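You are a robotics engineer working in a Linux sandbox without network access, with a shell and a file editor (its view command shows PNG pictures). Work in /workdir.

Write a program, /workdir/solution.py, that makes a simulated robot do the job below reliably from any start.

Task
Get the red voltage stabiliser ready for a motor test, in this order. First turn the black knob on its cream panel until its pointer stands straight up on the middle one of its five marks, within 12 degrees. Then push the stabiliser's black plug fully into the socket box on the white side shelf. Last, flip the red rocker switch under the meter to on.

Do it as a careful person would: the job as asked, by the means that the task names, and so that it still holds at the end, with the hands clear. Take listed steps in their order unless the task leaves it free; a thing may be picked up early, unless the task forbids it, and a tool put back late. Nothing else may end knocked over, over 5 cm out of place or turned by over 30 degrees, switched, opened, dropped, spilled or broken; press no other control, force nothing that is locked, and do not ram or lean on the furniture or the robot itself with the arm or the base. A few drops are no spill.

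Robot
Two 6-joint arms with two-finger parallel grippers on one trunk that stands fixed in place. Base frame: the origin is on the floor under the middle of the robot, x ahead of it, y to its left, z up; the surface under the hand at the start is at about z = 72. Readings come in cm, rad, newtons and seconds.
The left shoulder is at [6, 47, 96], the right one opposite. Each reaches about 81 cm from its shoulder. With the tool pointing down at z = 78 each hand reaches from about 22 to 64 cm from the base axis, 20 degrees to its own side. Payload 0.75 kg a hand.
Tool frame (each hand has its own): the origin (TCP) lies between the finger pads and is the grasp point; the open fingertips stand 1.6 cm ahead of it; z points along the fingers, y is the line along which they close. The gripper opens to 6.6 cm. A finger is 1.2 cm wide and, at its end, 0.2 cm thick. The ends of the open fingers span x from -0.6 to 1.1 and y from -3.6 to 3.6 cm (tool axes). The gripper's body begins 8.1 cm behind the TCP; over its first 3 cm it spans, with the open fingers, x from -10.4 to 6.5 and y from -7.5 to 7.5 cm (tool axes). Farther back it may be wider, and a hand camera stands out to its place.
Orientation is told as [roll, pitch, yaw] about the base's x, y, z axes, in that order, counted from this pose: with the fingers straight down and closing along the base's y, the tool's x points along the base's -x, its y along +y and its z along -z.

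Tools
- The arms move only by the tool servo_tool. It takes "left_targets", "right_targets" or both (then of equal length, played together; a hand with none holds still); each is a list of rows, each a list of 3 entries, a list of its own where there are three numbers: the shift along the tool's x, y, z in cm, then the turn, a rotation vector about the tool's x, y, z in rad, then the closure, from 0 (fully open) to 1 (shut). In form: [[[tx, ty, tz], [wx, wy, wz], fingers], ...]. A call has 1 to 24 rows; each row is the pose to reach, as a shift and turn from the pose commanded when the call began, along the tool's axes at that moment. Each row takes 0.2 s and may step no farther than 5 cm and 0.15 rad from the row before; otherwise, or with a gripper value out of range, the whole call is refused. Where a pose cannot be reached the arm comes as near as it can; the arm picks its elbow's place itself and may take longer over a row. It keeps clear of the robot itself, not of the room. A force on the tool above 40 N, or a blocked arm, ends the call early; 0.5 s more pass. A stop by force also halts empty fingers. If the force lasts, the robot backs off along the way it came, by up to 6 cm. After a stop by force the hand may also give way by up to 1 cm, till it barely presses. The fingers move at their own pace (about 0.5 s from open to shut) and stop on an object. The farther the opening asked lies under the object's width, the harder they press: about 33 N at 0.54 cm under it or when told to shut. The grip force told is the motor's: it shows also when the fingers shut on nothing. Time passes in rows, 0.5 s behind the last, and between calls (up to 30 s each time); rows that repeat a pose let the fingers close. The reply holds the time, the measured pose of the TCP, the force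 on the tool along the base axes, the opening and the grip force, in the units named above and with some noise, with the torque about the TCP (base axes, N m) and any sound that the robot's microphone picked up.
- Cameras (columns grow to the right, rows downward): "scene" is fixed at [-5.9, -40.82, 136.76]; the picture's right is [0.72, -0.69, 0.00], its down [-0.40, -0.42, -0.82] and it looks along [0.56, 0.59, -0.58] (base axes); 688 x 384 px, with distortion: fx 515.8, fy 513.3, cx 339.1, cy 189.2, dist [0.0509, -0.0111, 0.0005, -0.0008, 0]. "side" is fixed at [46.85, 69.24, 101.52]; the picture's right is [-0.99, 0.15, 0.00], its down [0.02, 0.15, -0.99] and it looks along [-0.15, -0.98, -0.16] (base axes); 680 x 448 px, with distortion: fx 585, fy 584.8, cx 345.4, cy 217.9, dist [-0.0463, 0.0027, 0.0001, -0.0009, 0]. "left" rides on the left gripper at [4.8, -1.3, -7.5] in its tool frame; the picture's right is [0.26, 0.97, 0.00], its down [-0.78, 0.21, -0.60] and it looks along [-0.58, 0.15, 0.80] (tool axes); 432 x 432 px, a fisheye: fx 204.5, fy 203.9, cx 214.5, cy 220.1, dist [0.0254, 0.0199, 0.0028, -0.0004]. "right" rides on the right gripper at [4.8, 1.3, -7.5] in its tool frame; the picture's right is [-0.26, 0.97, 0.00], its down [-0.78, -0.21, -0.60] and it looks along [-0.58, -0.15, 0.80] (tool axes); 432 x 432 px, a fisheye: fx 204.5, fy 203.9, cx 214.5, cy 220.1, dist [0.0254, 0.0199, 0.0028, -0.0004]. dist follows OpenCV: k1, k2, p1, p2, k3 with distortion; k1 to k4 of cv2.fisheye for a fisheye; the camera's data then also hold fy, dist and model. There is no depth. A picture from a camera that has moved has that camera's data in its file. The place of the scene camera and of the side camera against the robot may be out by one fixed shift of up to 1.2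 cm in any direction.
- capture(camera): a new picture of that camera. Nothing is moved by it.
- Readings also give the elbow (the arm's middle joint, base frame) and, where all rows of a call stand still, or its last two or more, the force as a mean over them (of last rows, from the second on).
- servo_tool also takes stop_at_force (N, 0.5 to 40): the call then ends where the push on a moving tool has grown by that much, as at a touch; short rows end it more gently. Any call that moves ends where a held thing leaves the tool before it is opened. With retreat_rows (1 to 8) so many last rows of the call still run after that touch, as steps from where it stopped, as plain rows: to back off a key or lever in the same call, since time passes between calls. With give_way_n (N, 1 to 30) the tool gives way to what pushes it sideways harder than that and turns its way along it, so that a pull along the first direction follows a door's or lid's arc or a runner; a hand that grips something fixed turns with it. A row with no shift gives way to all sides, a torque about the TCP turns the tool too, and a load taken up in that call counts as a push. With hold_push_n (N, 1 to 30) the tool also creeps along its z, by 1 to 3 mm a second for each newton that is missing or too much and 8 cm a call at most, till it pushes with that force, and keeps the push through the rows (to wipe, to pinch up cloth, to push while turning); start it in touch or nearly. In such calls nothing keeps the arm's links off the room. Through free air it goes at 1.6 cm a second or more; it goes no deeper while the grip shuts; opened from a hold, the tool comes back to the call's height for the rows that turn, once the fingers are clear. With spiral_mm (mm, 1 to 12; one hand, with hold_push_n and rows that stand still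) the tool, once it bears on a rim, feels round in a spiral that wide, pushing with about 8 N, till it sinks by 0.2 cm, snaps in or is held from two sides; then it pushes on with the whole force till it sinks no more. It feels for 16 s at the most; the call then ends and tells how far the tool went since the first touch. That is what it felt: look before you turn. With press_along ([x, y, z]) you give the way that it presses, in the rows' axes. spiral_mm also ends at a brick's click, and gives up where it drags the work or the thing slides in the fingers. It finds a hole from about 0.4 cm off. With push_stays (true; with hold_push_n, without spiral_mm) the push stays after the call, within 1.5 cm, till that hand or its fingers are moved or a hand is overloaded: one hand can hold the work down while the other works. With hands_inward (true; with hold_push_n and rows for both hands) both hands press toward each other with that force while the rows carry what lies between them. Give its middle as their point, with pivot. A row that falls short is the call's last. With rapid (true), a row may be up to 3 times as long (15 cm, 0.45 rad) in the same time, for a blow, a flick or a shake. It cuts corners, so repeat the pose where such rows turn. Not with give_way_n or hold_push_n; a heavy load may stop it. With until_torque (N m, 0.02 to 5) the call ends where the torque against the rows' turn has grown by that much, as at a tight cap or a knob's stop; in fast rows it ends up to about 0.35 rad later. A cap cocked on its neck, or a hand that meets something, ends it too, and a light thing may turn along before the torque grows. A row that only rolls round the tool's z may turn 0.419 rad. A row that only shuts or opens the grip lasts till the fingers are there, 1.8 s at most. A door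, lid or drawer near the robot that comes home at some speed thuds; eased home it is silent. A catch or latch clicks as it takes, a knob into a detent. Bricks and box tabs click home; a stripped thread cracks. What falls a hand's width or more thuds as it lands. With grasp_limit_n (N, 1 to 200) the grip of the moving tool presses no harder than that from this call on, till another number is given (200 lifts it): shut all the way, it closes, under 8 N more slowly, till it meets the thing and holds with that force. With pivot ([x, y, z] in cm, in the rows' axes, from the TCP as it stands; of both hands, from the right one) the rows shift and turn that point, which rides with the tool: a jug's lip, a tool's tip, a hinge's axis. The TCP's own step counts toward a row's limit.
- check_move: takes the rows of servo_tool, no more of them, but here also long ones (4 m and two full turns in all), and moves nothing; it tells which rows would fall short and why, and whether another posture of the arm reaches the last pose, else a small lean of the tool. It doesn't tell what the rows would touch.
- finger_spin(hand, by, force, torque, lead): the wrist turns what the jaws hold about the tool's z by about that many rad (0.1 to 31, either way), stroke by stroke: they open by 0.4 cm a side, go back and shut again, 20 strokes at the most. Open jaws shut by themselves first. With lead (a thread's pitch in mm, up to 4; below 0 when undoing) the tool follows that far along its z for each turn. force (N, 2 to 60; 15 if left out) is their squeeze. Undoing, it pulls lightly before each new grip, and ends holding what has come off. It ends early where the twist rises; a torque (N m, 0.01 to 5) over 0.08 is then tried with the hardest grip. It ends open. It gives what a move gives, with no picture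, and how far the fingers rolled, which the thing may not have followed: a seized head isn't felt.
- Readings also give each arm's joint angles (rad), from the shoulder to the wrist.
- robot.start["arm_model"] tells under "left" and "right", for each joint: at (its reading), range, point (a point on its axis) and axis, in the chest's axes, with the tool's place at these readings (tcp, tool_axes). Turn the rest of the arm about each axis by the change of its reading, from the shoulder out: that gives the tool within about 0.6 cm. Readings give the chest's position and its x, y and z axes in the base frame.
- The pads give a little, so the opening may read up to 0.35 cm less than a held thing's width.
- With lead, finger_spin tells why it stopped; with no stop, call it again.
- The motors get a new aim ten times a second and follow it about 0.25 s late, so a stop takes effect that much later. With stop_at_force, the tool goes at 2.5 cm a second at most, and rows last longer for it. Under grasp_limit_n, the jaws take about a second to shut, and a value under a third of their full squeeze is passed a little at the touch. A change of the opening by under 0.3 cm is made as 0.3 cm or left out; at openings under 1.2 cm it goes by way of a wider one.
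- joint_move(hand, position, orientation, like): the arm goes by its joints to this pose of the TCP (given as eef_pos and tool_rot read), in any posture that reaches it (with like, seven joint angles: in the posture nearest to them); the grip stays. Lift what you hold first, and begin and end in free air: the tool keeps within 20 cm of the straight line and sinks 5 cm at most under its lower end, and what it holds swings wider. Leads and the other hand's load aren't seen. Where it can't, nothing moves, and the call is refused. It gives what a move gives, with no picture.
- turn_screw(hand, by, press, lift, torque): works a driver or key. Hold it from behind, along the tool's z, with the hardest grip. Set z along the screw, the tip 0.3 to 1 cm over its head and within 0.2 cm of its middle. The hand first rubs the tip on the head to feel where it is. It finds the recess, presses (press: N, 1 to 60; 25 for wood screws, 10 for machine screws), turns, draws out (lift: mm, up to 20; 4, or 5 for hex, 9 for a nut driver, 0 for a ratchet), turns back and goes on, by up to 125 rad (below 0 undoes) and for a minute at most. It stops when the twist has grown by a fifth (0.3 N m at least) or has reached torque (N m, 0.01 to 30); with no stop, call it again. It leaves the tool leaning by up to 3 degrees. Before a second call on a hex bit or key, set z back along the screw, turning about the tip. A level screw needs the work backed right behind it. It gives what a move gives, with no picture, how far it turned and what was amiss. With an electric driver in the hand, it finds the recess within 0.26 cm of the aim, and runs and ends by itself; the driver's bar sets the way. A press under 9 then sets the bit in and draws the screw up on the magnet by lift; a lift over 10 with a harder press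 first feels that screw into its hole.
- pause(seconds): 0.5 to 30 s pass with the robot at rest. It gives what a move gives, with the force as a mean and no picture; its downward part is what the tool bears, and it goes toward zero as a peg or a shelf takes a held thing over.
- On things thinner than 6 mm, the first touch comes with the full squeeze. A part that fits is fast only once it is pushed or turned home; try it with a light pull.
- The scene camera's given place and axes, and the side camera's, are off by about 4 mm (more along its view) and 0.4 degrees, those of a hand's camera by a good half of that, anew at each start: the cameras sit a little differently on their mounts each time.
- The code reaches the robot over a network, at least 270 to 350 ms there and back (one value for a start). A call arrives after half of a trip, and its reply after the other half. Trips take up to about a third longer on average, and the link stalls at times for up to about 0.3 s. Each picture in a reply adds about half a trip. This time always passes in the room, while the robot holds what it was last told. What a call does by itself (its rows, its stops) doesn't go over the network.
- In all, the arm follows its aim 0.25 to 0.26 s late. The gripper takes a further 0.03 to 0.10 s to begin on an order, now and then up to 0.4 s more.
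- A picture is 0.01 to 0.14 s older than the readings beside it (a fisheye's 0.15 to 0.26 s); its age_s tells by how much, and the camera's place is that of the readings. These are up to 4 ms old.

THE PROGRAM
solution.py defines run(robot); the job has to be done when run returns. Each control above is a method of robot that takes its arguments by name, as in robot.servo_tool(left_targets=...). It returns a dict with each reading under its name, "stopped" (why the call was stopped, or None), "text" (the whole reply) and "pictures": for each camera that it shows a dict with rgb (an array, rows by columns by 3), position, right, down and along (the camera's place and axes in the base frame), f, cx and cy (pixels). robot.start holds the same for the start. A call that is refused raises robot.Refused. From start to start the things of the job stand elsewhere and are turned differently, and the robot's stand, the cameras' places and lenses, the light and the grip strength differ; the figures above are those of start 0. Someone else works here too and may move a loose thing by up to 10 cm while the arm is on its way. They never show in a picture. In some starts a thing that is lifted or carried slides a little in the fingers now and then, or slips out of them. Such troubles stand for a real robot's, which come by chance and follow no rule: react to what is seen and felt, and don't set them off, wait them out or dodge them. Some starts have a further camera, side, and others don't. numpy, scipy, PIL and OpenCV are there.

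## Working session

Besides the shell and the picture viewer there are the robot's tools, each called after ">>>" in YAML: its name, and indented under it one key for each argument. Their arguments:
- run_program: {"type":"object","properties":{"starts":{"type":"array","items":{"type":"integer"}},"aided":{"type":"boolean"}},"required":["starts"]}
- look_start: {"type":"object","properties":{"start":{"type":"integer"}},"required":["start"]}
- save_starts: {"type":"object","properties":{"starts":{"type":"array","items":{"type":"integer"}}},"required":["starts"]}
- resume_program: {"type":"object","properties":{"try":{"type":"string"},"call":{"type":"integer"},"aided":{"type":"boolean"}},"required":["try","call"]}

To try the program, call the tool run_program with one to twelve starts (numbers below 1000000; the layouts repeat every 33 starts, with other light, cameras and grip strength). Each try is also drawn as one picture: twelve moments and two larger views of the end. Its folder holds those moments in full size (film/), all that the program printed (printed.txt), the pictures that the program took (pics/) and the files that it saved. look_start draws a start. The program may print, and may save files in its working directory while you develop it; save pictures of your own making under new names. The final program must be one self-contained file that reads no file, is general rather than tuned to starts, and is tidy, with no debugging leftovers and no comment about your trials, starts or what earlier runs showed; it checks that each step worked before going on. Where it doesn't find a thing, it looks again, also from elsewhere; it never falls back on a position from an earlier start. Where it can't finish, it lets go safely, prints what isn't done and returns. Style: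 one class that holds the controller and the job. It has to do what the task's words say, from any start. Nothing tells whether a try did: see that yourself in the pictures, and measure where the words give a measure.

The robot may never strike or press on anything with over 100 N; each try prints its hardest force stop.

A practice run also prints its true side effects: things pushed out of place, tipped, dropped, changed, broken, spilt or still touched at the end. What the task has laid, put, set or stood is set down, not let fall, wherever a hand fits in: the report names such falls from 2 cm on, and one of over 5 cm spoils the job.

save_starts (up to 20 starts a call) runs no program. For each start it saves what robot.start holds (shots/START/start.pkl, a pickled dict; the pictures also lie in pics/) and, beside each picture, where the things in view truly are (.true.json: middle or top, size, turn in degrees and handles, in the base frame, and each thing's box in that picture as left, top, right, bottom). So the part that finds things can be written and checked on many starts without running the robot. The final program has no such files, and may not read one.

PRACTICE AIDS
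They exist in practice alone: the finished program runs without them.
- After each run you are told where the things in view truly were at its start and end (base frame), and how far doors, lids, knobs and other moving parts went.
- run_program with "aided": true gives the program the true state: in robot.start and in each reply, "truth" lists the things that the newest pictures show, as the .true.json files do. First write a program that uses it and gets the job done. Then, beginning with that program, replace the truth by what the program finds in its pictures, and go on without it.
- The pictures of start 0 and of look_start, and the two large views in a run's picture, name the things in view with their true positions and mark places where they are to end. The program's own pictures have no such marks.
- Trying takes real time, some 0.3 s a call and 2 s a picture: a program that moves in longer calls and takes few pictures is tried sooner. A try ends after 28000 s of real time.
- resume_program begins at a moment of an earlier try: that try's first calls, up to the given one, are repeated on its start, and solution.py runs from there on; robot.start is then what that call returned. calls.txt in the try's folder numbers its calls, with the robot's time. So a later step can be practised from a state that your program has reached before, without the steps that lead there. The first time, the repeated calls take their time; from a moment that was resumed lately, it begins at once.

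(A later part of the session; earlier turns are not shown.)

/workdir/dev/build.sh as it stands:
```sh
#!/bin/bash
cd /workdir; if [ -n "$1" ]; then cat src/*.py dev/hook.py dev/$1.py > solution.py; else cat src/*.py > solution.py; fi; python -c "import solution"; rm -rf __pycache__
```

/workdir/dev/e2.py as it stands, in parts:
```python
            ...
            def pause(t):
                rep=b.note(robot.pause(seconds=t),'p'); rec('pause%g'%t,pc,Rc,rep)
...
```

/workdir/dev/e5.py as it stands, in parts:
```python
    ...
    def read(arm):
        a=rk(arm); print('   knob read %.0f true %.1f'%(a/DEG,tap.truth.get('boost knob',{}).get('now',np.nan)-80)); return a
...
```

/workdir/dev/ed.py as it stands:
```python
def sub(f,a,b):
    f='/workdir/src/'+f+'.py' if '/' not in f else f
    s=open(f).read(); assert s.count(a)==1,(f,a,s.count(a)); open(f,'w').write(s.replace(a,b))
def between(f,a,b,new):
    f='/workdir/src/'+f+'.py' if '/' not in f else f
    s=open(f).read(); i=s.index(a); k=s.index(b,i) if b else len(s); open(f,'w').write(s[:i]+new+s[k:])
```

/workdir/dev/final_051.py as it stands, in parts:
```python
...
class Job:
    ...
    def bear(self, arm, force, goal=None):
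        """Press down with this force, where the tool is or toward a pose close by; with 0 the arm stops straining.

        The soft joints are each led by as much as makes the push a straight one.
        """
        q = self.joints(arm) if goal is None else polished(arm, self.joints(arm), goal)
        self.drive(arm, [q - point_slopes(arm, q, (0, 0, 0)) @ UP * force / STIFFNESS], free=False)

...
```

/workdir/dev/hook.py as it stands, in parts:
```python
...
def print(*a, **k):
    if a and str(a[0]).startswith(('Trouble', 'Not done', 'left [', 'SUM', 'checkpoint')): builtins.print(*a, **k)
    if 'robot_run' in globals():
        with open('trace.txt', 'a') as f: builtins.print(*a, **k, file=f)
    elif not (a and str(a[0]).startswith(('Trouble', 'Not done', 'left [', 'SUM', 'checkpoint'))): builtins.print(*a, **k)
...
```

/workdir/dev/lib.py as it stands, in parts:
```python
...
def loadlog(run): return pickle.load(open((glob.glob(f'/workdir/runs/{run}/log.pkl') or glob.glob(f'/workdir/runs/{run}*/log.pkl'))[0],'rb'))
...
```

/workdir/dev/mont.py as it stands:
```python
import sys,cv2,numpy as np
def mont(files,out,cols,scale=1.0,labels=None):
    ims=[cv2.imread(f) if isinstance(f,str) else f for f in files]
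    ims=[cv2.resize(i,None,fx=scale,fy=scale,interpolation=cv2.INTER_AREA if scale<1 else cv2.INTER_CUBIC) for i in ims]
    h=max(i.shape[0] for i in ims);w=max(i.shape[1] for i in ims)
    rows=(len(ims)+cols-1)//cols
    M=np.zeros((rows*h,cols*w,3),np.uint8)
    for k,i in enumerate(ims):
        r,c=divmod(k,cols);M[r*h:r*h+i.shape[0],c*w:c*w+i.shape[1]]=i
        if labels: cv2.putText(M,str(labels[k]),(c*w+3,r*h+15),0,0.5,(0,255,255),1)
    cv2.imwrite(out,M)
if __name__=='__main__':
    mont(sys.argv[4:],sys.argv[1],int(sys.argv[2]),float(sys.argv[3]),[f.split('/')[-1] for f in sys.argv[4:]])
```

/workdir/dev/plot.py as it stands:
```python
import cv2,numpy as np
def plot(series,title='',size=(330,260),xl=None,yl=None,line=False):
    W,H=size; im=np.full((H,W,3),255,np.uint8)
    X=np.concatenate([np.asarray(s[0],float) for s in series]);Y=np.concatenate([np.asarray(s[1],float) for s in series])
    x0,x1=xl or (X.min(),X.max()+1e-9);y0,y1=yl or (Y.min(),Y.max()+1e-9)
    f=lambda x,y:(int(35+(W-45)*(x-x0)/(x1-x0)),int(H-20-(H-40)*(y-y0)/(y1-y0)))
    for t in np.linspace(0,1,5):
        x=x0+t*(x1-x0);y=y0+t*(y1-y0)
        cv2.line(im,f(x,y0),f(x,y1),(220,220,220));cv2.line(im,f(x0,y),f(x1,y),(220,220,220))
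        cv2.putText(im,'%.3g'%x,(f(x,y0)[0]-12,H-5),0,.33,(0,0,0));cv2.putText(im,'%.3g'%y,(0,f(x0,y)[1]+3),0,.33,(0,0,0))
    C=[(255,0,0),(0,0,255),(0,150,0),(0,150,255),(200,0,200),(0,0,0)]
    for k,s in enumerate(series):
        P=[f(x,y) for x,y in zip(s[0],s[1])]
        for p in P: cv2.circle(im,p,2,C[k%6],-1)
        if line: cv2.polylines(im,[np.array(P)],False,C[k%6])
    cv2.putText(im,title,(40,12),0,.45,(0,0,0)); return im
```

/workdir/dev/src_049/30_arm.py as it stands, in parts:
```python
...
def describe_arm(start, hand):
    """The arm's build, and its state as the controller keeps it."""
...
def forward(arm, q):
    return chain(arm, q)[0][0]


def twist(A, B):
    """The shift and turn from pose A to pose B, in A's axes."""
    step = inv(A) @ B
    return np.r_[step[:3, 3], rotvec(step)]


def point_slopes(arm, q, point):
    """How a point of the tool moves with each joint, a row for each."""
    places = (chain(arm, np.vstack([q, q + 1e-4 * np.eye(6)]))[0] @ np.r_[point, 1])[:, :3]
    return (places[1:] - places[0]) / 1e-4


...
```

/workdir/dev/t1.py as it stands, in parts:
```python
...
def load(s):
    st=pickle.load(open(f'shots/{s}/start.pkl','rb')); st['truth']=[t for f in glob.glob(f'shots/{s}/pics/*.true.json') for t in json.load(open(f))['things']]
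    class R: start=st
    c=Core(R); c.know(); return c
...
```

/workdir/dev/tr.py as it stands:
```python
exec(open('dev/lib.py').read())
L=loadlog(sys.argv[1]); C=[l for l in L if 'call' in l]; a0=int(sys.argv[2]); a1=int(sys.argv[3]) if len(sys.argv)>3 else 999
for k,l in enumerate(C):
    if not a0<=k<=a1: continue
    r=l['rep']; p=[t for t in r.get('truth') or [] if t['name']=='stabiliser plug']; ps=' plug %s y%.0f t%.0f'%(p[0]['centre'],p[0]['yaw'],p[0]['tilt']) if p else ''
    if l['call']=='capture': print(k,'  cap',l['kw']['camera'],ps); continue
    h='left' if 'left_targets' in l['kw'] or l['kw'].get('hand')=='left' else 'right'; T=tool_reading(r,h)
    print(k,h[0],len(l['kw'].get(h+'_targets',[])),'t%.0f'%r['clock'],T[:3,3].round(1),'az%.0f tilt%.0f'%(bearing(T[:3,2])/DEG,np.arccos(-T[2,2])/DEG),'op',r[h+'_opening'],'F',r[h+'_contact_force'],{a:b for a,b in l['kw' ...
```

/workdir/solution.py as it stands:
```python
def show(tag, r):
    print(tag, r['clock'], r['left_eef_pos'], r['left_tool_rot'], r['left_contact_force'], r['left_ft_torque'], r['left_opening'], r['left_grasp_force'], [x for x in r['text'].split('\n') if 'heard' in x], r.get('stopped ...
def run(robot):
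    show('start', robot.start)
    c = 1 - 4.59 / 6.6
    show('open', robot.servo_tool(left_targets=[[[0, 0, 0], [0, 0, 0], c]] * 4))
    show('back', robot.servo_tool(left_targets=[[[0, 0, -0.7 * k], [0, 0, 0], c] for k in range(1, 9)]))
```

```bash
cd /workdir && cp dev/final_051.py solution.py; python dev/tr.py 043_start479 55 85; grep -l "pop" runs/*/printed.txt runs/*/trace.txt 2>/dev/null | head; python - <<'E'
exec(open('dev/lib.py').read())
for d in sorted(glob.glob('runs/*/log.pkl')):
    try: C=[l for l in pickle.load(open(d,'rb')) if 'call' in l]
    except Exception as e: continue
    ks=[k for k,l in enumerate(C) if 'pop' in l['rep'].get('text','')]
    if ks: print(d,ks,[k for k,l in enumerate(C) if 'snap' in l['rep'].get('text','')])
E
```

```text
55 l 0 t146 [31.  34.3 85. ] az-19 tilt34 op 3.3 F [11.2, -5.2, -2.6] {'hand': 'left', 'position': [31.096415880681242, 34.45996914379272, 85.45988403901869], 'like': [0.5538699950520698, -0.2008971889570954, 0.0, 2.736352789324987, 1.7067797056805378, -0.12847502281313444, -1.5824578289365119], 'orientation': [0.04274293601057902, -0.5993001018288235, -0.40301079862793276]}  
56 l 11 t149 [31.  38.9 79.8] az-3 tilt30 op 3.3 F [-8.6, 3.4, 6.5]   
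57 l 4 t151 [30.9 38.9 78.7] az-3 tilt30 op 3.3 F [-7.9, 2.4, 6.6]   
58   cap left 
59 l 4 t155 [30.9 39.  78. ] az-1 tilt30 op 3.3 F [-6.5, 5.6, 8.5]   
60   cap left 
61 l 3 t158 [30.8 38.7 77.3] az-2 tilt30 op 3.3 F [4.4, -3.9, 5.1]   
62 l 3 t160 [30.8 38.9 77.5] az-2 tilt30 op 3.3 F [6.6, -7.0, -10.7]   
63 l 3 t161 [30.8 38.9 77.4] az-1 tilt30 op 3.3 F [-2.1, -0.6, 7.3]   
64 l 4 t163 [30.8 39.  76.5] az-1 tilt30 op 3.3 F [-4.9, 3.2, 9.0]   
65 l 3 t164 [30.8 39.  76.4] az-1 tilt30 op 3.3 F [5.0, -2.0, 4.8]   
66 l 3 t166 [30.7 39.  76.4] az-1 tilt30 op 3.3 F [-3.5, 2.3, 5.2]   
67 l 3 t167 [30.8 38.9 75.7] az-1 tilt30 op 3.3 F [-6.4, 5.0, 13.3]   
68 l 3 t168 [30.8 39.  75.7] az-0 tilt30 op 3.3 F [2.5, 1.0, 8.1]   
69 l 3 t170 [30.8 39.  75.7] az-0 tilt30 op 3.3 F [7.9, -2.5, 14.4]   
70 l 3 t171 [30.8 39.  75.6] az-1 tilt29 op 3.3 F [6.1, -1.5, 4.2]  ['heard: snap'] 
71 l 3 t173 [30.8 39.  75.6] az-1 tilt29 op 3.3 F [3.6, -2.7, -2.6]  ['heard: pop'] 
72 l 4 t175 [30.8 38.9 75.6] az-1 tilt30 op 4.58 F [2.8, -1.3, -2.0]   
73 l 8 t177 [28.8 38.9 79.1] az-1 tilt30 op 4.59 F [9.0, -4.4, -6.2]   
74 l 4 t179 [28.8 38.9 79.1] az-1 tilt30 op 6.59 F [6.2, -3.7, -5.1]   
75 l 3 t181 [29.2 36.3 80. ] az-12 tilt29 op 6.59 F [-2.3, -0.3, -6.2]   
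76 l 0 t182 [28.6 28.9 85.2] az-48 tilt28 op 6.59 F [-2.2, -1.9, -8.4] {'hand': 'left', 'position': [29.19019564526439, 28.45542926176524, 86.22208164733962], 'like': [0.5967665876729035, -0.17314416492822468, 0.0, 2.621617070854828, 0.5756707727000597, 0.21382947695089122, -0.27594382895439434], 'orientation': [-0.26670027414945363, -0.45743295248423244, -0.2754696830895207]}  
77 l 12 t185 [ 23.6  33.3 103.4] az-28 tilt13 op 6.59 F [1.6, 0.5, -8.7]   
78   cap scene 
79   cap side 
80 l 20 t195 [26.8 39.6 82.7] az5 tilt31 op 6.59 F [-0.2, -2.9, 3.7]   
81   cap left 
82 l 9 t223 [29.5 37.6 80.2] az43 tilt27 op 6.59 F [-7.3, 7.9, 3.1]   
83   cap left 
84 l 21 t231 [ 23.8  33.4 103.3] az-27 tilt13 op 6.59 F [-1.7, -2.4, -10.0]   
85   cap scene 
runs/016_start1/printed.txt
runs/055_start506801/printed.txt
runs/057_start506801/printed.txt
runs/016_start1/log.pkl [26, 119, 127, 138, 149] [24, 117, 121, 134, 147]
runs/024_start54/log.pkl [56] [55, 76]
runs/033_start116/log.pkl [90] [86]
runs/043_start479/log.pkl [71] [70]
runs/045_start479/log.pkl [3] [0]
```

```bash
cd /workdir && python dev/tr.py 045_start479 0 8; python dev/tr.py 024_start54 50 60; python dev/tr.py 033_start116 82 93; sed -n '/^def run/,$p' runs/045_start479/solution.py | cut -c1-240 | head -30; ls runs | grep -E "^04[3-9]|^050" | tr '\n' ' '
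```

```text
0 r 0 t171 [ 26.9 -38.1 103.8] az23 tilt15 op 6.59 F [0.1, 0.0, 0.5]  ['heard: snap'] 
1 l 3 t173 [30.8 39.  75.6] az-1 tilt30 op 3.3 F [-2.1, -0.7, 11.8]   
2 l 4 t174 [30.8 39.  75.6] az-1 tilt30 op 3.3 F [-2.7, -0.8, 12.8]   
3 l 8 t177 [29.  38.9 79. ] az-1 tilt30 op 3.3 F [8.7, -6.0, -9.6]  ['heard: pop'] 
4 l 4 t179 [28.8 38.8 79. ] az-2 tilt30 op 6.59 F [7.4, -6.9, -6.0]   
5   cap left 
50   cap left  plug [57.9, 5.3, 73.7] y43 t1
51 l 3 t98 [57.1  5.9 75.2] az-46 tilt36 op 3.3 F [3.5, -3.9, 5.1]   
52   cap left  plug [58.1, 5.4, 73.5] y44 t1
53 l 4 t100 [57.1  5.9 75.1] az-46 tilt36 op 3.3 F [-14.0, 8.7, 6.9]   
54   cap left  plug [58.1, 5.4, 73.4] y44 t1
55 l 6 t103 [56.9  6.2 75.6] az-46 tilt35 op 3.3 F [-7.4, 5.5, -3.5]  ['heard: snap'] stopped in row 5 (left hand): the force on the tool passed its limit a
56 l 7 t104 [56.9  6.2 75.7] az-46 tilt35 op 3.3 F [-9.4, 6.2, 1.4]  ['heard: pop'] stopped in row 3 (left hand): the force on the tool passed its limit a
57   cap left  plug [57.9, 5.6, 74.0] y44 t0
58 l 6 t108 [56.9  6.2 78.1] az-46 tilt27 op 3.3 F [-21.1, 15.6, 3.6]   
59   cap left  plug [57.6, 5.8, 76.3] y45 t7
60 l 5 t112 [57.1  6.5 78. ] az-46 tilt36 op 3.3 F [20.3, -15.8, -8.8]   
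82 l 3 t192 [30.9 39.  75.8] az-2 tilt30 op 3.3 F [0.8, -3.2, -6.6]   
83   cap left  plug [29.9, 40.0, 74.3] y-91 t2
84 l 3 t194 [30.9 39.  75.8] az-2 tilt30 op 3.3 F [1.5, -3.4, -5.7]   
85   cap left  plug [29.9, 40.0, 74.3] y-91 t2
86 l 3 t196 [31.2 39.  75.3] az-2 tilt31 op 3.3 F [-12.5, 4.8, 24.7]  ['heard: snap'] 
87   cap left  plug [30.0, 40.0, 73.9] y-90 t0
88 l 3 t198 [31.2 39.  75.3] az-2 tilt31 op 3.26 F [-1.6, -4.2, 10.4]   
89 l 4 t204 [31.  37.6 75.3] az-6 tilt31 op 6.22 F [-9.0, -20.5, -2.1]   
90 l 8 t206 [28.6 37.9 78.4] az-5 tilt30 op 6.6 F [8.7, -4.2, -11.2]  ['heard: pop'] 
91 l 3 t208 [28.8 35.4 79.1] az-16 tilt28 op 6.6 F [-2.5, -0.7, -7.6]   
92 l 0 t209 [28.5 29.7 83.6] az-43 tilt27 op 6.6 F [-3.2, -1.0, -7.5] {'hand': 'left', 'position': [29.041155594314326, 29.137357014416466, 84.50890813910007], 'like': [0.6134054415708611, -0.12050638515111367, 0.0, 2.6414046330897363, 0.4744950612895571, 0.14758068739582084, -0.18915753755733875], 'orientation': [-0.20950381414533617, -0.4501232907331001, -0.30115311711381637]}  
93 l 11 t212 [ 23.6  33.1 103.5] az-30 tilt13 op 6.6 F [1.7, -0.2, -9.5]   
def run(robot):
    Job(robot).do()


# ---- development hooks (never part of the final program)
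import pickle, time
np.set_printoptions(precision=2, suppress=True, linewidth=170)
import builtins
def print(*a, **k):
    if a and str(a[0]).startswith(('Trouble', 'Not done', 'left [', 'SUM', 'checkpoint')): builtins.print(*a, **k)
    if 'robot_run' in globals():
        with open('trace.txt', 'a') as f: builtins.print(*a, **k, file=f)
    elif not (a and str(a[0]).startswith(('Trouble', 'Not done', 'left [', 'SUM', 'checkpoint'))): builtins.print(*a, **k)
class Tap:
    def __init__(self, robot):
        globals()['robot_run'] = 1; self._r = robot; self.start = robot.start; self.Refused = robot.Refused; self.log = []; self.truth = {}
        self._note('start', {}, robot.start)
    def _note(self, name, kw, rep):
        for t in rep.get('truth') or []: self.truth[t['name']] = t
        self.log.append(dict(call=name, kw=kw, rep=dict(rep)))
    def __getattr__(self, name):
        def call(**kw):
            rep = getattr(self._r, name)(**kw); self._note(name, kw, rep)
            if rep.get('stopped'): print('   [call %d %s stopped: %s]' % (len([l for l in self.log if 'call' in l]) - 1, name, rep['stopped']))
            return rep
        return call
def true_frames(T):
    v=T['voltage stabiliser']; a=v['yaw']*DEG; n=np.array([-np.sin(a),np.cos(a),0])
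    panel=facing(np.r_[v['centre'][:2],72]+14.55*n,n,np.cross(UP,n))
    socket=pose(np.r_[T['socket']['centre'][:2],73.4],UP*T['socket']['yaw']*DEG)
043_start342 043_start343 043_start344 043_start345 043_start346 043_start348 043_start349 043_start350 043_start446 043_start479 044_start479 045_start479 046_start479 047_start303 048_start351 048_start352 048_start353 048_start354 048_start355 048_start356 048_start357 048_start358 048_start359 048_start360 048_start361 048_start362 049_start330 049_start331 049_start334 049_start336 050_start332 050_start335 050_start337 
```

```bash
cd /workdir && for r in 044 045 046; do echo == $r; awk '/^PATIENCE=3/{f=1} f' runs/${r}_start479/solution.py | cut -c1-220 | head -30; cat runs/${r}_start479/printed.txt | head -20; done; diff <(sed -n '/def push_plug/,/def insert_plug/p' runs/043_start479/solution.py) <(sed -n '/def push_plug/,/def insert_plug/p' solution.py)
```

```text
== 044
PATIENCE=3
def run(robot):
    j,tap,_=restore(robot,BLOB); j.troubles=0; j.fit_mount=lambda arm: None
    try: j.do()
    finally:
        finish(j,tap); t=open('trace.txt').read()
        print('SUM',{k:t.count('> '+k) for k in 'turn_knob find_plug confirm_plug restand_plug take_plug push_plug press_rocker'.split()})
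BLOB='eJzFWXtYTNvfn9KdkOokOhmXwpExU01XWZs6DSIKxy1qqqkZza25SJSTN5diI4yQDrn8XIoIoZI1ya2ULrqIl6JQulIhUr89s2dQ6PQ+j+d59x+zdmt91/p+Pp/vZe+ZItT2vjIlyK8J4ZIJ6AAuL0Qiu9EUinh8PsNf4o6qiRhrRJIlfw4gEPzYPL8gByLFjkqy1mEzAkTeDEaAN58ndC
Trouble: the fingers missed the plug
Trouble: the fingers missed the plug
Trouble: the plug has slipped out of the fingers
Not done: the plug isn't in
Not done: the switch isn't on
SUM {'turn_knob': 0, 'find_plug': 3, 'confirm_plug': 11, 'restand_plug': 1, 'take_plug': 3, 'push_plug': 0, 'press_rocker': 0}
== 045
PATIENCE=3
def run(robot):
    j,tap,_=restore(robot,BLOB); j.troubles=0; j.fit_mount=lambda arm: None; arm=j.left
    try:
        j.ease(arm,.15); print('SUM',j.latched,j.now['left_contact_force'],j.now['left_eef_pos'])
        j.plug=j.held(arm); j.let_go(arm,arm.holding+1.3); print('SUM',j.latched,j.plug_shows(arm,j.plug))
    finally: finish(j,tap)
BLOB='eJzFWXtYTNv/nlJJ5FonOR2G4xJqzEz3krWpb4OIwskl1VSTGc2tuUgU+boVO8LG4XTc6pAQDqGiNcmtRHeJQ1EoXakoUt89e8/k3un3PJ7nt/+YvWetd631vu/nsz57NUVo7R48gkJcpuGYKdpLKArBlA+9pTKRWMwJwNxQLRlnpQxbyO5FofjzRf5B9lSGDYNmocfnBMp8OJxAH7FIak
SUM True [-2.1, -0.7, 11.8] [30.84, 38.97, 75.56]
SUM False True
== 046
PATIENCE=3
def run(robot):
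    j,tap,_=restore(robot,BLOB); j.troubles=0; j.fit_mount=lambda arm: None; arm=j.left; arm.holding=3.3
    try:
        j.ease(arm,.15); print('SUM',j.latched,j.now['left_contact_force'],j.now['left_eef_pos'])
        j.plug=j.held(arm); j.let_go(arm,arm.holding+1.3); print('SUM',j.latched,j.plug_shows(arm,j.plug))
    finally: finish(j,tap)
BLOB='eJzFWXtYTNv/nlJJ5FonOR2G4xJqzEz3krWpb4OIwskl1VSTGc2tuUgU+boVO8LG4XTc6pAQDqGiNcmtRHeJQ1EoXakoUt89e8/k3un3PJ7nt/+YvWetd631vu/nsz57NUVo7R48gkJcpuGYKdpLKArBlA+9pTKRWMwJwNxQLRlnpQxbyO5FofjzRf5B9lSGDYNmocfnBMp8OJxAH7FIak
SUM True [-2.1, -0.7, 11.8] [30.84, 38.97, 75.56]
SUM True True
2,5c2
<         """Lower the plug and push it home; if it gives way without a snap, wiggle it to find the holes.
< 
<         The soft joints are each led by as much as makes the push a straight one.
<         """
---
>         """Lower the plug and push it home; if it gives way without a snap, wiggle it to find the holes."""
13d9
<         q = polished(arm, self.joints(arm), over(SEATED - 0.3))
17c13
<                 self.drive(arm, [q - point_slopes(arm, q, middle) @ UP * force / STIFFNESS], free=False)
---
>                 self.bear(arm, force, over(SEATED - 0.3))
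20a17,18
>         if self.latched:
>             self.bear(arm, 3)
```

```bash
cd /workdir && sed -n '/def ease/,/^    def [a-df-z]/p' runs/043_start479/solution.py; grep -n "ease(" runs/043_start479/solution.py runs/046_start479/solution.py | cut -c1-200; sed -n '/def ease/,/^    def [a-df-z]/p' runs/046_start479/solution.py; python dev/tr.py 046_start479 0 5; python - <<'E'
exec(open('dev/lib.py').read())
# reading of Fz and the rise of the TCP in the easing call, for all logged tries with the present easing
for d in sorted(glob.glob('runs/0[45]*/log.pkl')):
    run=d.split('/')[1]
    if run<'047': continue
    C=[l for l in pickle.load(open(d,'rb')) if 'call' in l]
    ks=[k for k,l in enumerate(C) if 'snap' in l['rep'].get('text','')]
    if not ks or ks[-1]+2>=len(C): continue
    k=ks[-1]; a,b,c=[C[k+i]['rep'] for i in range(3)]
    if 'left_targets' not in C[k+1]['kw']: continue
    print(run,'Fz',a['left_contact_force'][2],b['left_contact_force'][2],c['left_contact_force'][2],'dz',np.round(b['left_eef_pos'][2]-a['left_eef_pos'][2],2),np.round(np.subtract(c['left_eef_pos'],b['left_eef_pos']),2),'row',np.round(C[k+1]['kw']['left_targets'][-1][0],2),c['left_opening'])
E
```

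```text
runs/046_start479/solution.py:873:    def ease(self, arm, sink=0.0):
runs/046_start479/solution.py:1198:        self.ease(arm)
runs/046_start479/solution.py:1388:                self.ease(arm)
runs/046_start479/solution.py:1481:            self.ease(arm, 0.15)
runs/046_start479/solution.py:1693:        j.ease(arm,.15); print('SUM',j.latched,j.now['left_contact_force'],j.now['left_eef_pos'])
    def ease(self, arm, sink=0.0):
        """Stop straining against what the hand holds; with `sink`, still rest lightly on it."""
        self.drive(arm, [polished(arm, self.joints(arm), lifted(self.tool(arm), -sink))], free=False)

    def let_go(self, arm, opening=WIDE):
0 r 0 t171 [ 26.9 -38.1 103.8] az23 tilt15 op 6.59 F [0.1, 0.0, 0.5]  ['heard: snap'] 
1 l 3 t173 [30.8 39.  75.6] az-1 tilt30 op 3.3 F [-2.1, -0.7, 11.8]   
2 l 4 t175 [30.8 38.9 75.6] az-1 tilt30 op 4.56 F [-2.5, 0.7, 12.2]   
3 l 8 t177 [28.9 38.9 79.1] az-1 tilt30 op 4.59 F [7.4, -6.0, -8.9]   
4 l 4 t179 [28.9 38.8 79.1] az-1 tilt30 op 6.59 F [7.6, -4.7, -4.8]   
5   cap left 
048_start351 Fz 11.2 12.2 0.4 dz -0.03 [-0.06 -0.08  0.03] row [-2.71  0.26 -1.24] 4.58
048_start352 Fz 11.6 10.3 5.6 dz -0.01 [ 0.05  0.11 -0.1 ] row [-1.83  0.25 -0.69] 4.6
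048_start353 Fz 18.4 7.5 5.2 dz -0.03 [-0.04  0.02 -0.17] row [-5.13  0.83 -2.72] 4.59
048_start354 Fz 17.8 3.1 0.9 dz -0.01 [-0.02  0.02  0.  ] row [-2.57  0.21 -1.26] 4.6
048_start355 Fz 10.5 5.6 0.7 dz -0.02 [-0.02  0.02 -0.03] row [-2.9   0.05 -1.28] 4.59
048_start356 Fz 14.5 10.1 0.2 dz -0.01 [-0.01  0.    0.  ] row [-2.99  0.46 -1.4 ] 4.58
048_start357 Fz 11.4 5.5 4.1 dz -0.02 [-0.01 -0.14  0.03] row [-3.42  0.12 -1.61] 4.6
048_start358 Fz 12.0 6.7 4.5 dz 0.01 [0.15 0.06 0.01] row [-3.11  0.33 -1.44] 4.59
048_start359 Fz 10.8 8.7 -0.1 dz 0.02 [0.   0.03 0.  ] row [-2.82  0.63 -1.18] 4.6
048_start360 Fz 15.2 2.7 2.6 dz 0.01 [-0.03 -0.03 -0.02] row [-4.09  0.06 -1.9 ] 4.59
048_start361 Fz 1.1 10.0 5.2 dz -0.01 [ 0.04 -0.03 -0.02] row [ 1.36 -0.39  1.  ] 4.56
048_start362 Fz 14.0 5.9 0.4 dz 0.0 [ 0.02  0.04 -0.02] row [-4.    0.76 -2.14] 4.59
049_start330 Fz 9.4 6.2 0.3 dz 0.0 [-0.09 -0.09  0.01] row [-2.31  0.27 -0.88] 4.59
049_start331 Fz 11.5 8.5 -0.5 dz 0.0 [0.   0.   0.01] row [-1.34 -0.05 -0.72] 4.61
049_start334 Fz 13.5 7.2 5.7 dz 0.02 [-0.13  0.11 -0.28] row [-1.58 -0.2  -0.85] 4.57
049_start336 Fz 14.4 4.5 5.0 dz -0.02 [-0.18 -0.03 -0.17] row [-1.94  0.41 -1.04] 4.6
050_start332 Fz 6.5 3.3 -0.8 dz -0.03 [0.   0.01 0.  ] row [-0.98 -0.28 -0.36] 4.6
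050_start335 Fz 15.6 5.7 4.4 dz -0.02 [-0.24  0.18 -0.56] row [-1.99  0.42 -1.05] 4.6
050_start337 Fz 14.6 1.6 0.0 dz 0.03 [ 0.02  0.03 -0.02] row [-3.55  0.24 -2.12] 4.6
054_start506801 Fz 9.9 4.9 0.2 dz -0.01 [ 0.01 -0.02  0.01] row [-1.34  0.1  -0.65] 4.59
```

```bash
cd /workdir && cat > solution.py <<'E'
def show(tag, r):
    print(tag, r['clock'], r['left_eef_pos'], r['left_tool_rot'], r['left_contact_force'], r['left_ft_torque'], r['left_opening'], r['left_grasp_force'], [x for x in r['text'].split('\n') if 'heard' in x], r.get('stopped'))
def run(robot):
    show('start', robot.start)
    for k in range(4):
        show('hold', robot.pause(seconds=1))
E
```

```text
(no output)
```

>>> resume_program:
  try: "053_start506801"
  call: 72

```text
start 506801: the program ran to its end; ended at 181 s after 4 calls; force stops 0; side effects: stabiliser plug is still touched; picture: runs/059_start506801/film.png
truly, at the start (base frame, cm): boost knob middle [40.5, -16.1, 79.6], turned to 0.0 degrees (shut 0.0, open 160.0); stabiliser plug middle [32.9, -13.5, 73.8], turned 9.0 degrees; socket middle [53.7, 9.9, 72.5], turned 45.0 degrees; stabiliser switch middle [48.4, -7.6, 75.6], turned to -12.0 degrees (shut -12.0, open 12.0); voltage stabiliser middle [55.1, -22.8, 80.6], turned 50.0 degrees; purple slot pick middle [40.9, -26.6, 73.0], turned 140.0 degrees; stabiliser cord middle [48.9, -8.6, 74.8]; wooden tool handle middle [44.7, -32.6, 73.3], turned 146.0 degrees; bearing cup middle [38.4, -34.5, 72.8], turned 45.0 degrees; insulation film square middle [21.7, -35.9, 72.0], its own corners [[23.1, -36.8, 72.0], [22.7, -34.5, 72.0], [20.3, -34.9, 72.0], [20.7, -37.2, 72.0]], 100% lying open; insulation film square middle [23.8, -39.1, 72.0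], its own corners [[24.0, -40.8, 72.0], [25.5, -39.0, 72.0], [23.7, -37.5, 72.0], [22.2, -39.2, 72.0]], 100% lying open; capacitor with a cream lead middle [52.2, -37.6, 73.5], turned 146.0 degrees; insulation film square middle [19.2, -38.4, 72.0], its own corners [[20.2, -39.7, 72.0], [20.5, -37.4, 72.0], [18.1, -37.1, 72.0], [17.8, -39.4, 72.0]], 100% lying open; insulation film square middle [21.3, -41.7, 72.0], its own corners [[20.9, -43.3, 72.0], [22.9, -42.1, 72.0], [21.6, -40.0, 72.0], [19.7, -41.2, 72.0]], 100% lying open; small motor rotor middle [41.4, -47.9, 74.0], turned 107.0 degrees; insulation film square middle [16.6, -40.9, 72.0], its own corners [[17.2, -42.5, 72.0], [18.2, -40.4, 72.0], [16.0, -39.4, 72.0], [15.0, -41.5, 72.0]], 100% lying open
truly, at the end (base frame, cm): boost knob middle [40.5, -16.1, 79.6], turned to 80.0 degrees (shut 0.0, open 160.0); stabiliser plug middle [54.4, 9.2, 73.9], turned 44.0 degrees; socket middle [53.7, 9.9, 72.5], turned 45.0 degrees; stabiliser switch middle [48.4, -7.6, 75.6], turned to -12.0 degrees (shut -12.0, open 12.0); stabiliser cord middle [61.3, -0.4, 70.9]; insulation film square middle [23.8, -39.1, 72.0], its own corners [[24.0, -40.8, 72.0], [25.5, -39.0, 72.0], [23.7, -37.5, 72.0], [22.2, -39.2, 72.0]], 100% lying open; insulation film square middle [21.7, -35.9, 72.0], its own corners [[23.1, -36.8, 72.0], [22.7, -34.5, 72.0], [20.3, -34.9, 72.0], [20.7, -37.2, 72.0]], 100% lying open; insulation film square middle [21.3, -41.7, 72.0], its own corners [[20.9, -43.3, 72.0], [22.9, -42.1, 72.0], [21.6, -40.0, 72.0], [19.7, -41.2, 72.0]], 100% lying open; insulation film square middle [19.2, -38.4, 72.0], its own corners [[20.2, -39.7, 72.0], [20.5, -37.4, 72.0], [18.1, -37.1, 72.0], [17.8,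 -39.4, 72.0]], 100% lying open; bearing cup middle [38.4, -34.5, 72.8], turned 45.0 degrees; voltage stabiliser middle [55.1, -22.8, 80.6], turned 50.0 degrees; insulation film square middle [18.7, -44.2, 72.0], its own corners [[17.9, -45.7, 72.0], [20.2, -45.1, 72.0], [19.5, -42.7, 72.0], [17.3, -43.3, 72.0]], 100% lying open; insulation film square middle [16.6, -40.9, 72.0], its own corners [[17.2, -42.5, 72.0], [18.2, -40.4, 72.0], [16.0, -39.4, 72.0], [15.0, -41.5, 72.0]], 100% lying open; small motor rotor middle [41.4, -47.9, 74.0], turned 107.0 degrees; wooden tool handle middle [44.7, -32.6, 73.3], turned 146.0 degrees; purple slot pick middle [40.9, -26.6, 73.0], turned 140.0 degrees
truly, parts that move: boost knob turns from 0 (shut) to 160 (open) degrees: 0 at the start, 0 to 80 on the way, 80 at the end; stabiliser switch turns from -12 (shut) to 12 (open) degrees: -12 at the start, -12 to -12 on the way, -12 at the end
start 173.2 [53.9, 10.19, 75.98] [-0.038, -0.705, -0.793] [-2.1, -1.4, 4.2] [0.16, -0.74, 0.59] 3.28 33.0 [] None
hold 175.2 [53.92, 10.19, 75.96] [-0.038, -0.705, -0.793] [1.3, -3.1, 2.4] [0.13, -0.73, 0.56] 3.28 33.0 [] None
hold 177.1 [53.93, 10.18, 75.95] [-0.038, -0.705, -0.793] [2.3, -2.7, 2.8] [0.13, -0.66, 0.48] 3.28 32.8 [] None
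hold 178.9 [53.94, 10.18, 75.94] [-0.04, -0.705, -0.793] [1.1, -3.4, 4.0] [0.16, -0.67, 0.47] 3.28 33.1 [] None
hold 180.8 [53.95, 10.17, 75.94] [-0.04, -0.705, -0.793] [0.8, -2.6, 3.3] [0.14, -0.64, 0.48] 3.28 33.0 [] None
```

```bash
cd /workdir && python - <<'E'
exec(open('dev/lib.py').read())
L=loadlog('054_start506801'); C=[l for l in L if 'call' in l]
arm=describe_arm(C[0]['rep'],'left'); r=C[73]['rep']
q=np.delete(r['left_joint angles'],2)*arm.sign
for f in (5,):
    q2=q-point_slopes(arm,q,(0,0,0))@UP*f/STIFFNESS
    row=twist(forward(arm,q),forward(arm,q2)).reshape(2,3).round(4).tolist(); print(row,(q2-q).round(4))
open('solution.py','w').write('''
def show(tag, r):
    print(tag, r['clock'], r['left_eef_pos'], r['left_tool_rot'], r['left_contact_force'], r['left_ft_torque'], r['left_opening'], r['left_grasp_force'], [x for x in r['text'].split('\\n') if 'heard' in x], r.get('stopped'))
def run(robot):
    show('start', robot.start)
    c = 1 - 4.59 / 6.6
    show('push', robot.servo_tool(left_targets=[%r + [1.0]] * 3))
    show('open', robot.servo_tool(left_targets=[[[0, 0, 0], [0, 0, 0], c]] * 4))
    show('back', robot.servo_tool(left_targets=[[[-0.2 * k, 0, -0.7 * k], [0, 0, 0], c] for k in range(1, 9)]))
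'''%row)
E
```

```text
[[0.9745, -0.1132, 0.4168], [0.0049, 0.0194, 0.0026]] [0.   0.01 0.   0.01 0.   0.  ]
```

>>> resume_program:
  try: "053_start506801"
  call: 72

```text
start 506801: the program ran to its end; ended at 180 s after 3 calls; force stops 0; side effects: none; picture: runs/060_start506801/film.png
truly, at the start (base frame, cm): boost knob middle [40.5, -16.1, 79.6], turned to 0.0 degrees (shut 0.0, open 160.0); stabiliser plug middle [32.9, -13.5, 73.8], turned 9.0 degrees; socket middle [53.7, 9.9, 72.5], turned 45.0 degrees; stabiliser switch middle [48.4, -7.6, 75.6], turned to -12.0 degrees (shut -12.0, open 12.0); voltage stabiliser middle [55.1, -22.8, 80.6], turned 50.0 degrees; purple slot pick middle [40.9, -26.6, 73.0], turned 140.0 degrees; stabiliser cord middle [48.9, -8.6, 74.8]; wooden tool handle middle [44.7, -32.6, 73.3], turned 146.0 degrees; bearing cup middle [38.4, -34.5, 72.8], turned 45.0 degrees; insulation film square middle [21.7, -35.9, 72.0], its own corners [[23.1, -36.8, 72.0], [22.7, -34.5, 72.0], [20.3, -34.9, 72.0], [20.7, -37.2, 72.0]], 100% lying open; insulation film square middle [23.8, -39.1, 72.0], its own corners [[24.0, -40.8, 72.0], [25.5, -39.0, 72.0], [23.7, -37.5, 72.0], [22.2, -39.2, 72.0]], 100% lying open; capacitor with a cream lead middle [52.2, -37.6, 73.5], turned 146.0 degrees; insulation film square middle [19.2, -38.4, 72.0], its own corners [[20.2, -39.7, 72.0], [20.5, -37.4, 72.0], [18.1, -37.1, 72.0], [17.8, -39.4, 72.0]], 100% lying open; insulation film square middle [21.3, -41.7, 72.0], its own corners [[20.9, -43.3, 72.0], [22.9, -42.1, 72.0], [21.6, -40.0, 72.0], [19.7, -41.2, 72.0]], 100% lying open; small motor rotor middle [41.4, -47.9, 74.0], turned 107.0 degrees; insulation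 film square middle [16.6, -40.9, 72.0], its own corners [[17.2, -42.5, 72.0], [18.2, -40.4, 72.0], [16.0, -39.4, 72.0], [15.0, -41.5, 72.0]], 100% lying open
truly, at the end (base frame, cm): boost knob middle [40.5, -16.1, 79.6], turned to 80.0 degrees (shut 0.0, open 160.0); stabiliser plug middle [54.4, 9.2, 73.9], turned 44.0 degrees; socket middle [53.7, 9.9, 72.5], turned 45.0 degrees; stabiliser switch middle [48.4, -7.6, 75.6], turned to -12.0 degrees (shut -12.0, open 12.0); stabiliser cord middle [61.3, -0.4, 70.9]; insulation film square middle [23.8, -39.1, 72.0], its own corners [[24.0, -40.8, 72.0], [25.5, -39.0, 72.0], [23.7, -37.5, 72.0], [22.2, -39.2, 72.0]], 100% lying open; insulation film square middle [21.7, -35.9, 72.0], its own corners [[23.1, -36.8, 72.0], [22.7, -34.5, 72.0], [20.3, -34.9, 72.0], [20.7, -37.2, 72.0]], 100% lying open; insulation film square middle [21.3, -41.7, 72.0], its own corners [[20.9, -43.3, 72.0], [22.9, -42.1, 72.0], [21.6, -40.0, 72.0], [19.7, -41.2, 72.0]], 100% lying open; insulation film square middle [19.2, -38.4, 72.0], its own corners [[20.2, -39.7, 72.0], [20.5, -37.4, 72.0], [18.1, -37.1, 72.0], [17.8, -39.4, 72.0]], 100% lying open; bearing cup middle [38.4, -34.5, 72.8], turned 45.0 degrees; insulation film square middle [18.7, -44.2, 72.0], its own corners [[17.9, -45.7, 72.0], [20.2, -45.1, 72.0], [19.5, -42.7, 72.0], [17.3, -43.3, 72.0]], 100% lying open; insulation film square middle [16.6, -40.9, 72.0], its own corners [[17.2, -42.5, 72.0], [18.2, -40.4, 72.0], [16.0, -39.4, 72.0], [15.0, -41.5, 72.0]], 100% lying open; small motor rotor middle [41.4, -47.9, 74.0], turned 107.0 degrees; wooden tool handle middle [44.7, -32.6, 73.3], turned 146.0 degrees; voltage stabiliser middle [55.1, -22.8, 80.6], turned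 50.0 degrees; purple slot pick middle [40.9, -26.6, 73.0], turned 140.0 degrees
truly, parts that move: boost knob turns from 0 (shut) to 160 (open) degrees: 0 at the start, 0 to 80 on the way, 80 at the end; stabiliser switch turns from -12 (shut) to 12 (open) degrees: -12 at the start, -12 to -12 on the way, -12 at the end
start 173.2 [53.9, 10.19, 75.98] [-0.038, -0.705, -0.793] [-2.1, -1.4, 4.2] [0.16, -0.74, 0.59] 3.28 33.0 [] None
push 174.8 [53.94, 10.17, 75.95] [-0.04, -0.709, -0.792] [8.8, -3.7, 6.4] [0.19, 0.06, -0.15] 3.28 32.7 [] None
open 176.8 [53.62, 10.29, 75.36] [-0.032, -0.691, -0.81] [0.9, -0.4, 6.7] [0.18, -0.66, 0.26] 4.59 0.7 [] None
back 179.4 [50.89, 12.47, 77.41] [-0.061, -0.632, -0.789] [12.6, -8.0, -12.9] [-0.03, -0.34, 0.27] 4.59 0.1 [] None
```

```bash
cd /workdir && rm -rf dev/src_051 && cp -r src dev/src_051 && python - <<'E'
exec(open('dev/ed.py').read())
sub('70_plug','''        """Lower the plug and push it home; if it gives way without a snap, wiggle it to find the holes."""
''','''        """Lower the plug and push it home; if it gives way without a snap, wiggle it to find the holes.

        A part of the push stays, so that the opening fingers can't lever the plug out again.
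        """
''')
sub('70_plug','self.bear(arm, 3)','self.bear(arm, 8)')
E
dev/build.sh && diff solution.py dev/final_051.py; cp solution.py dev/final_061.py; grep -n -i -E "truth|debug|trial|pickle|open\(|start [0-9]|develop" solution.py; awk 'length>120' solution.py | wc -l
python - <<'E'
import random
random.seed(61)
lay=list(range(33)); random.shuffle(lay)
s=[33*random.randrange(100,30000)+l for l in lay]; print(s[:11]); print(s[11:22]); print(s[22:]); print([x%33 for x in s])
E
```

```text
1483,1486c1483
<         """Lower the plug and push it home; if it gives way without a snap, wiggle it to find the holes.
< 
<         A part of the push stays, so that the opening fingers can't lever the plug out again.
<         """
---
>         """Lower the plug and push it home; if it gives way without a snap, wiggle it to find the holes."""
1502c1499
<             self.bear(arm, 8)
---
>             self.bear(arm, 3)
0
[801577, 915941, 371320, 479816, 347708, 671530, 405936, 826371, 889446, 682360, 679141]
[196523, 848816, 774196, 668307, 283112, 456946, 444161, 256224, 144377, 198714, 66494]
[588405, 400752, 526273, 18540, 586617, 419836, 96022, 922587, 336815, 10967, 460645]
[7, 26, 4, 29, 20, 13, 3, 18, 30, 19, 1, 8, 23, 16, 24, 5, 28, 14, 12, 2, 21, 32, 15, 0, 22, 27, 9, 10, 25, 6, 17, 11, 31]
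```

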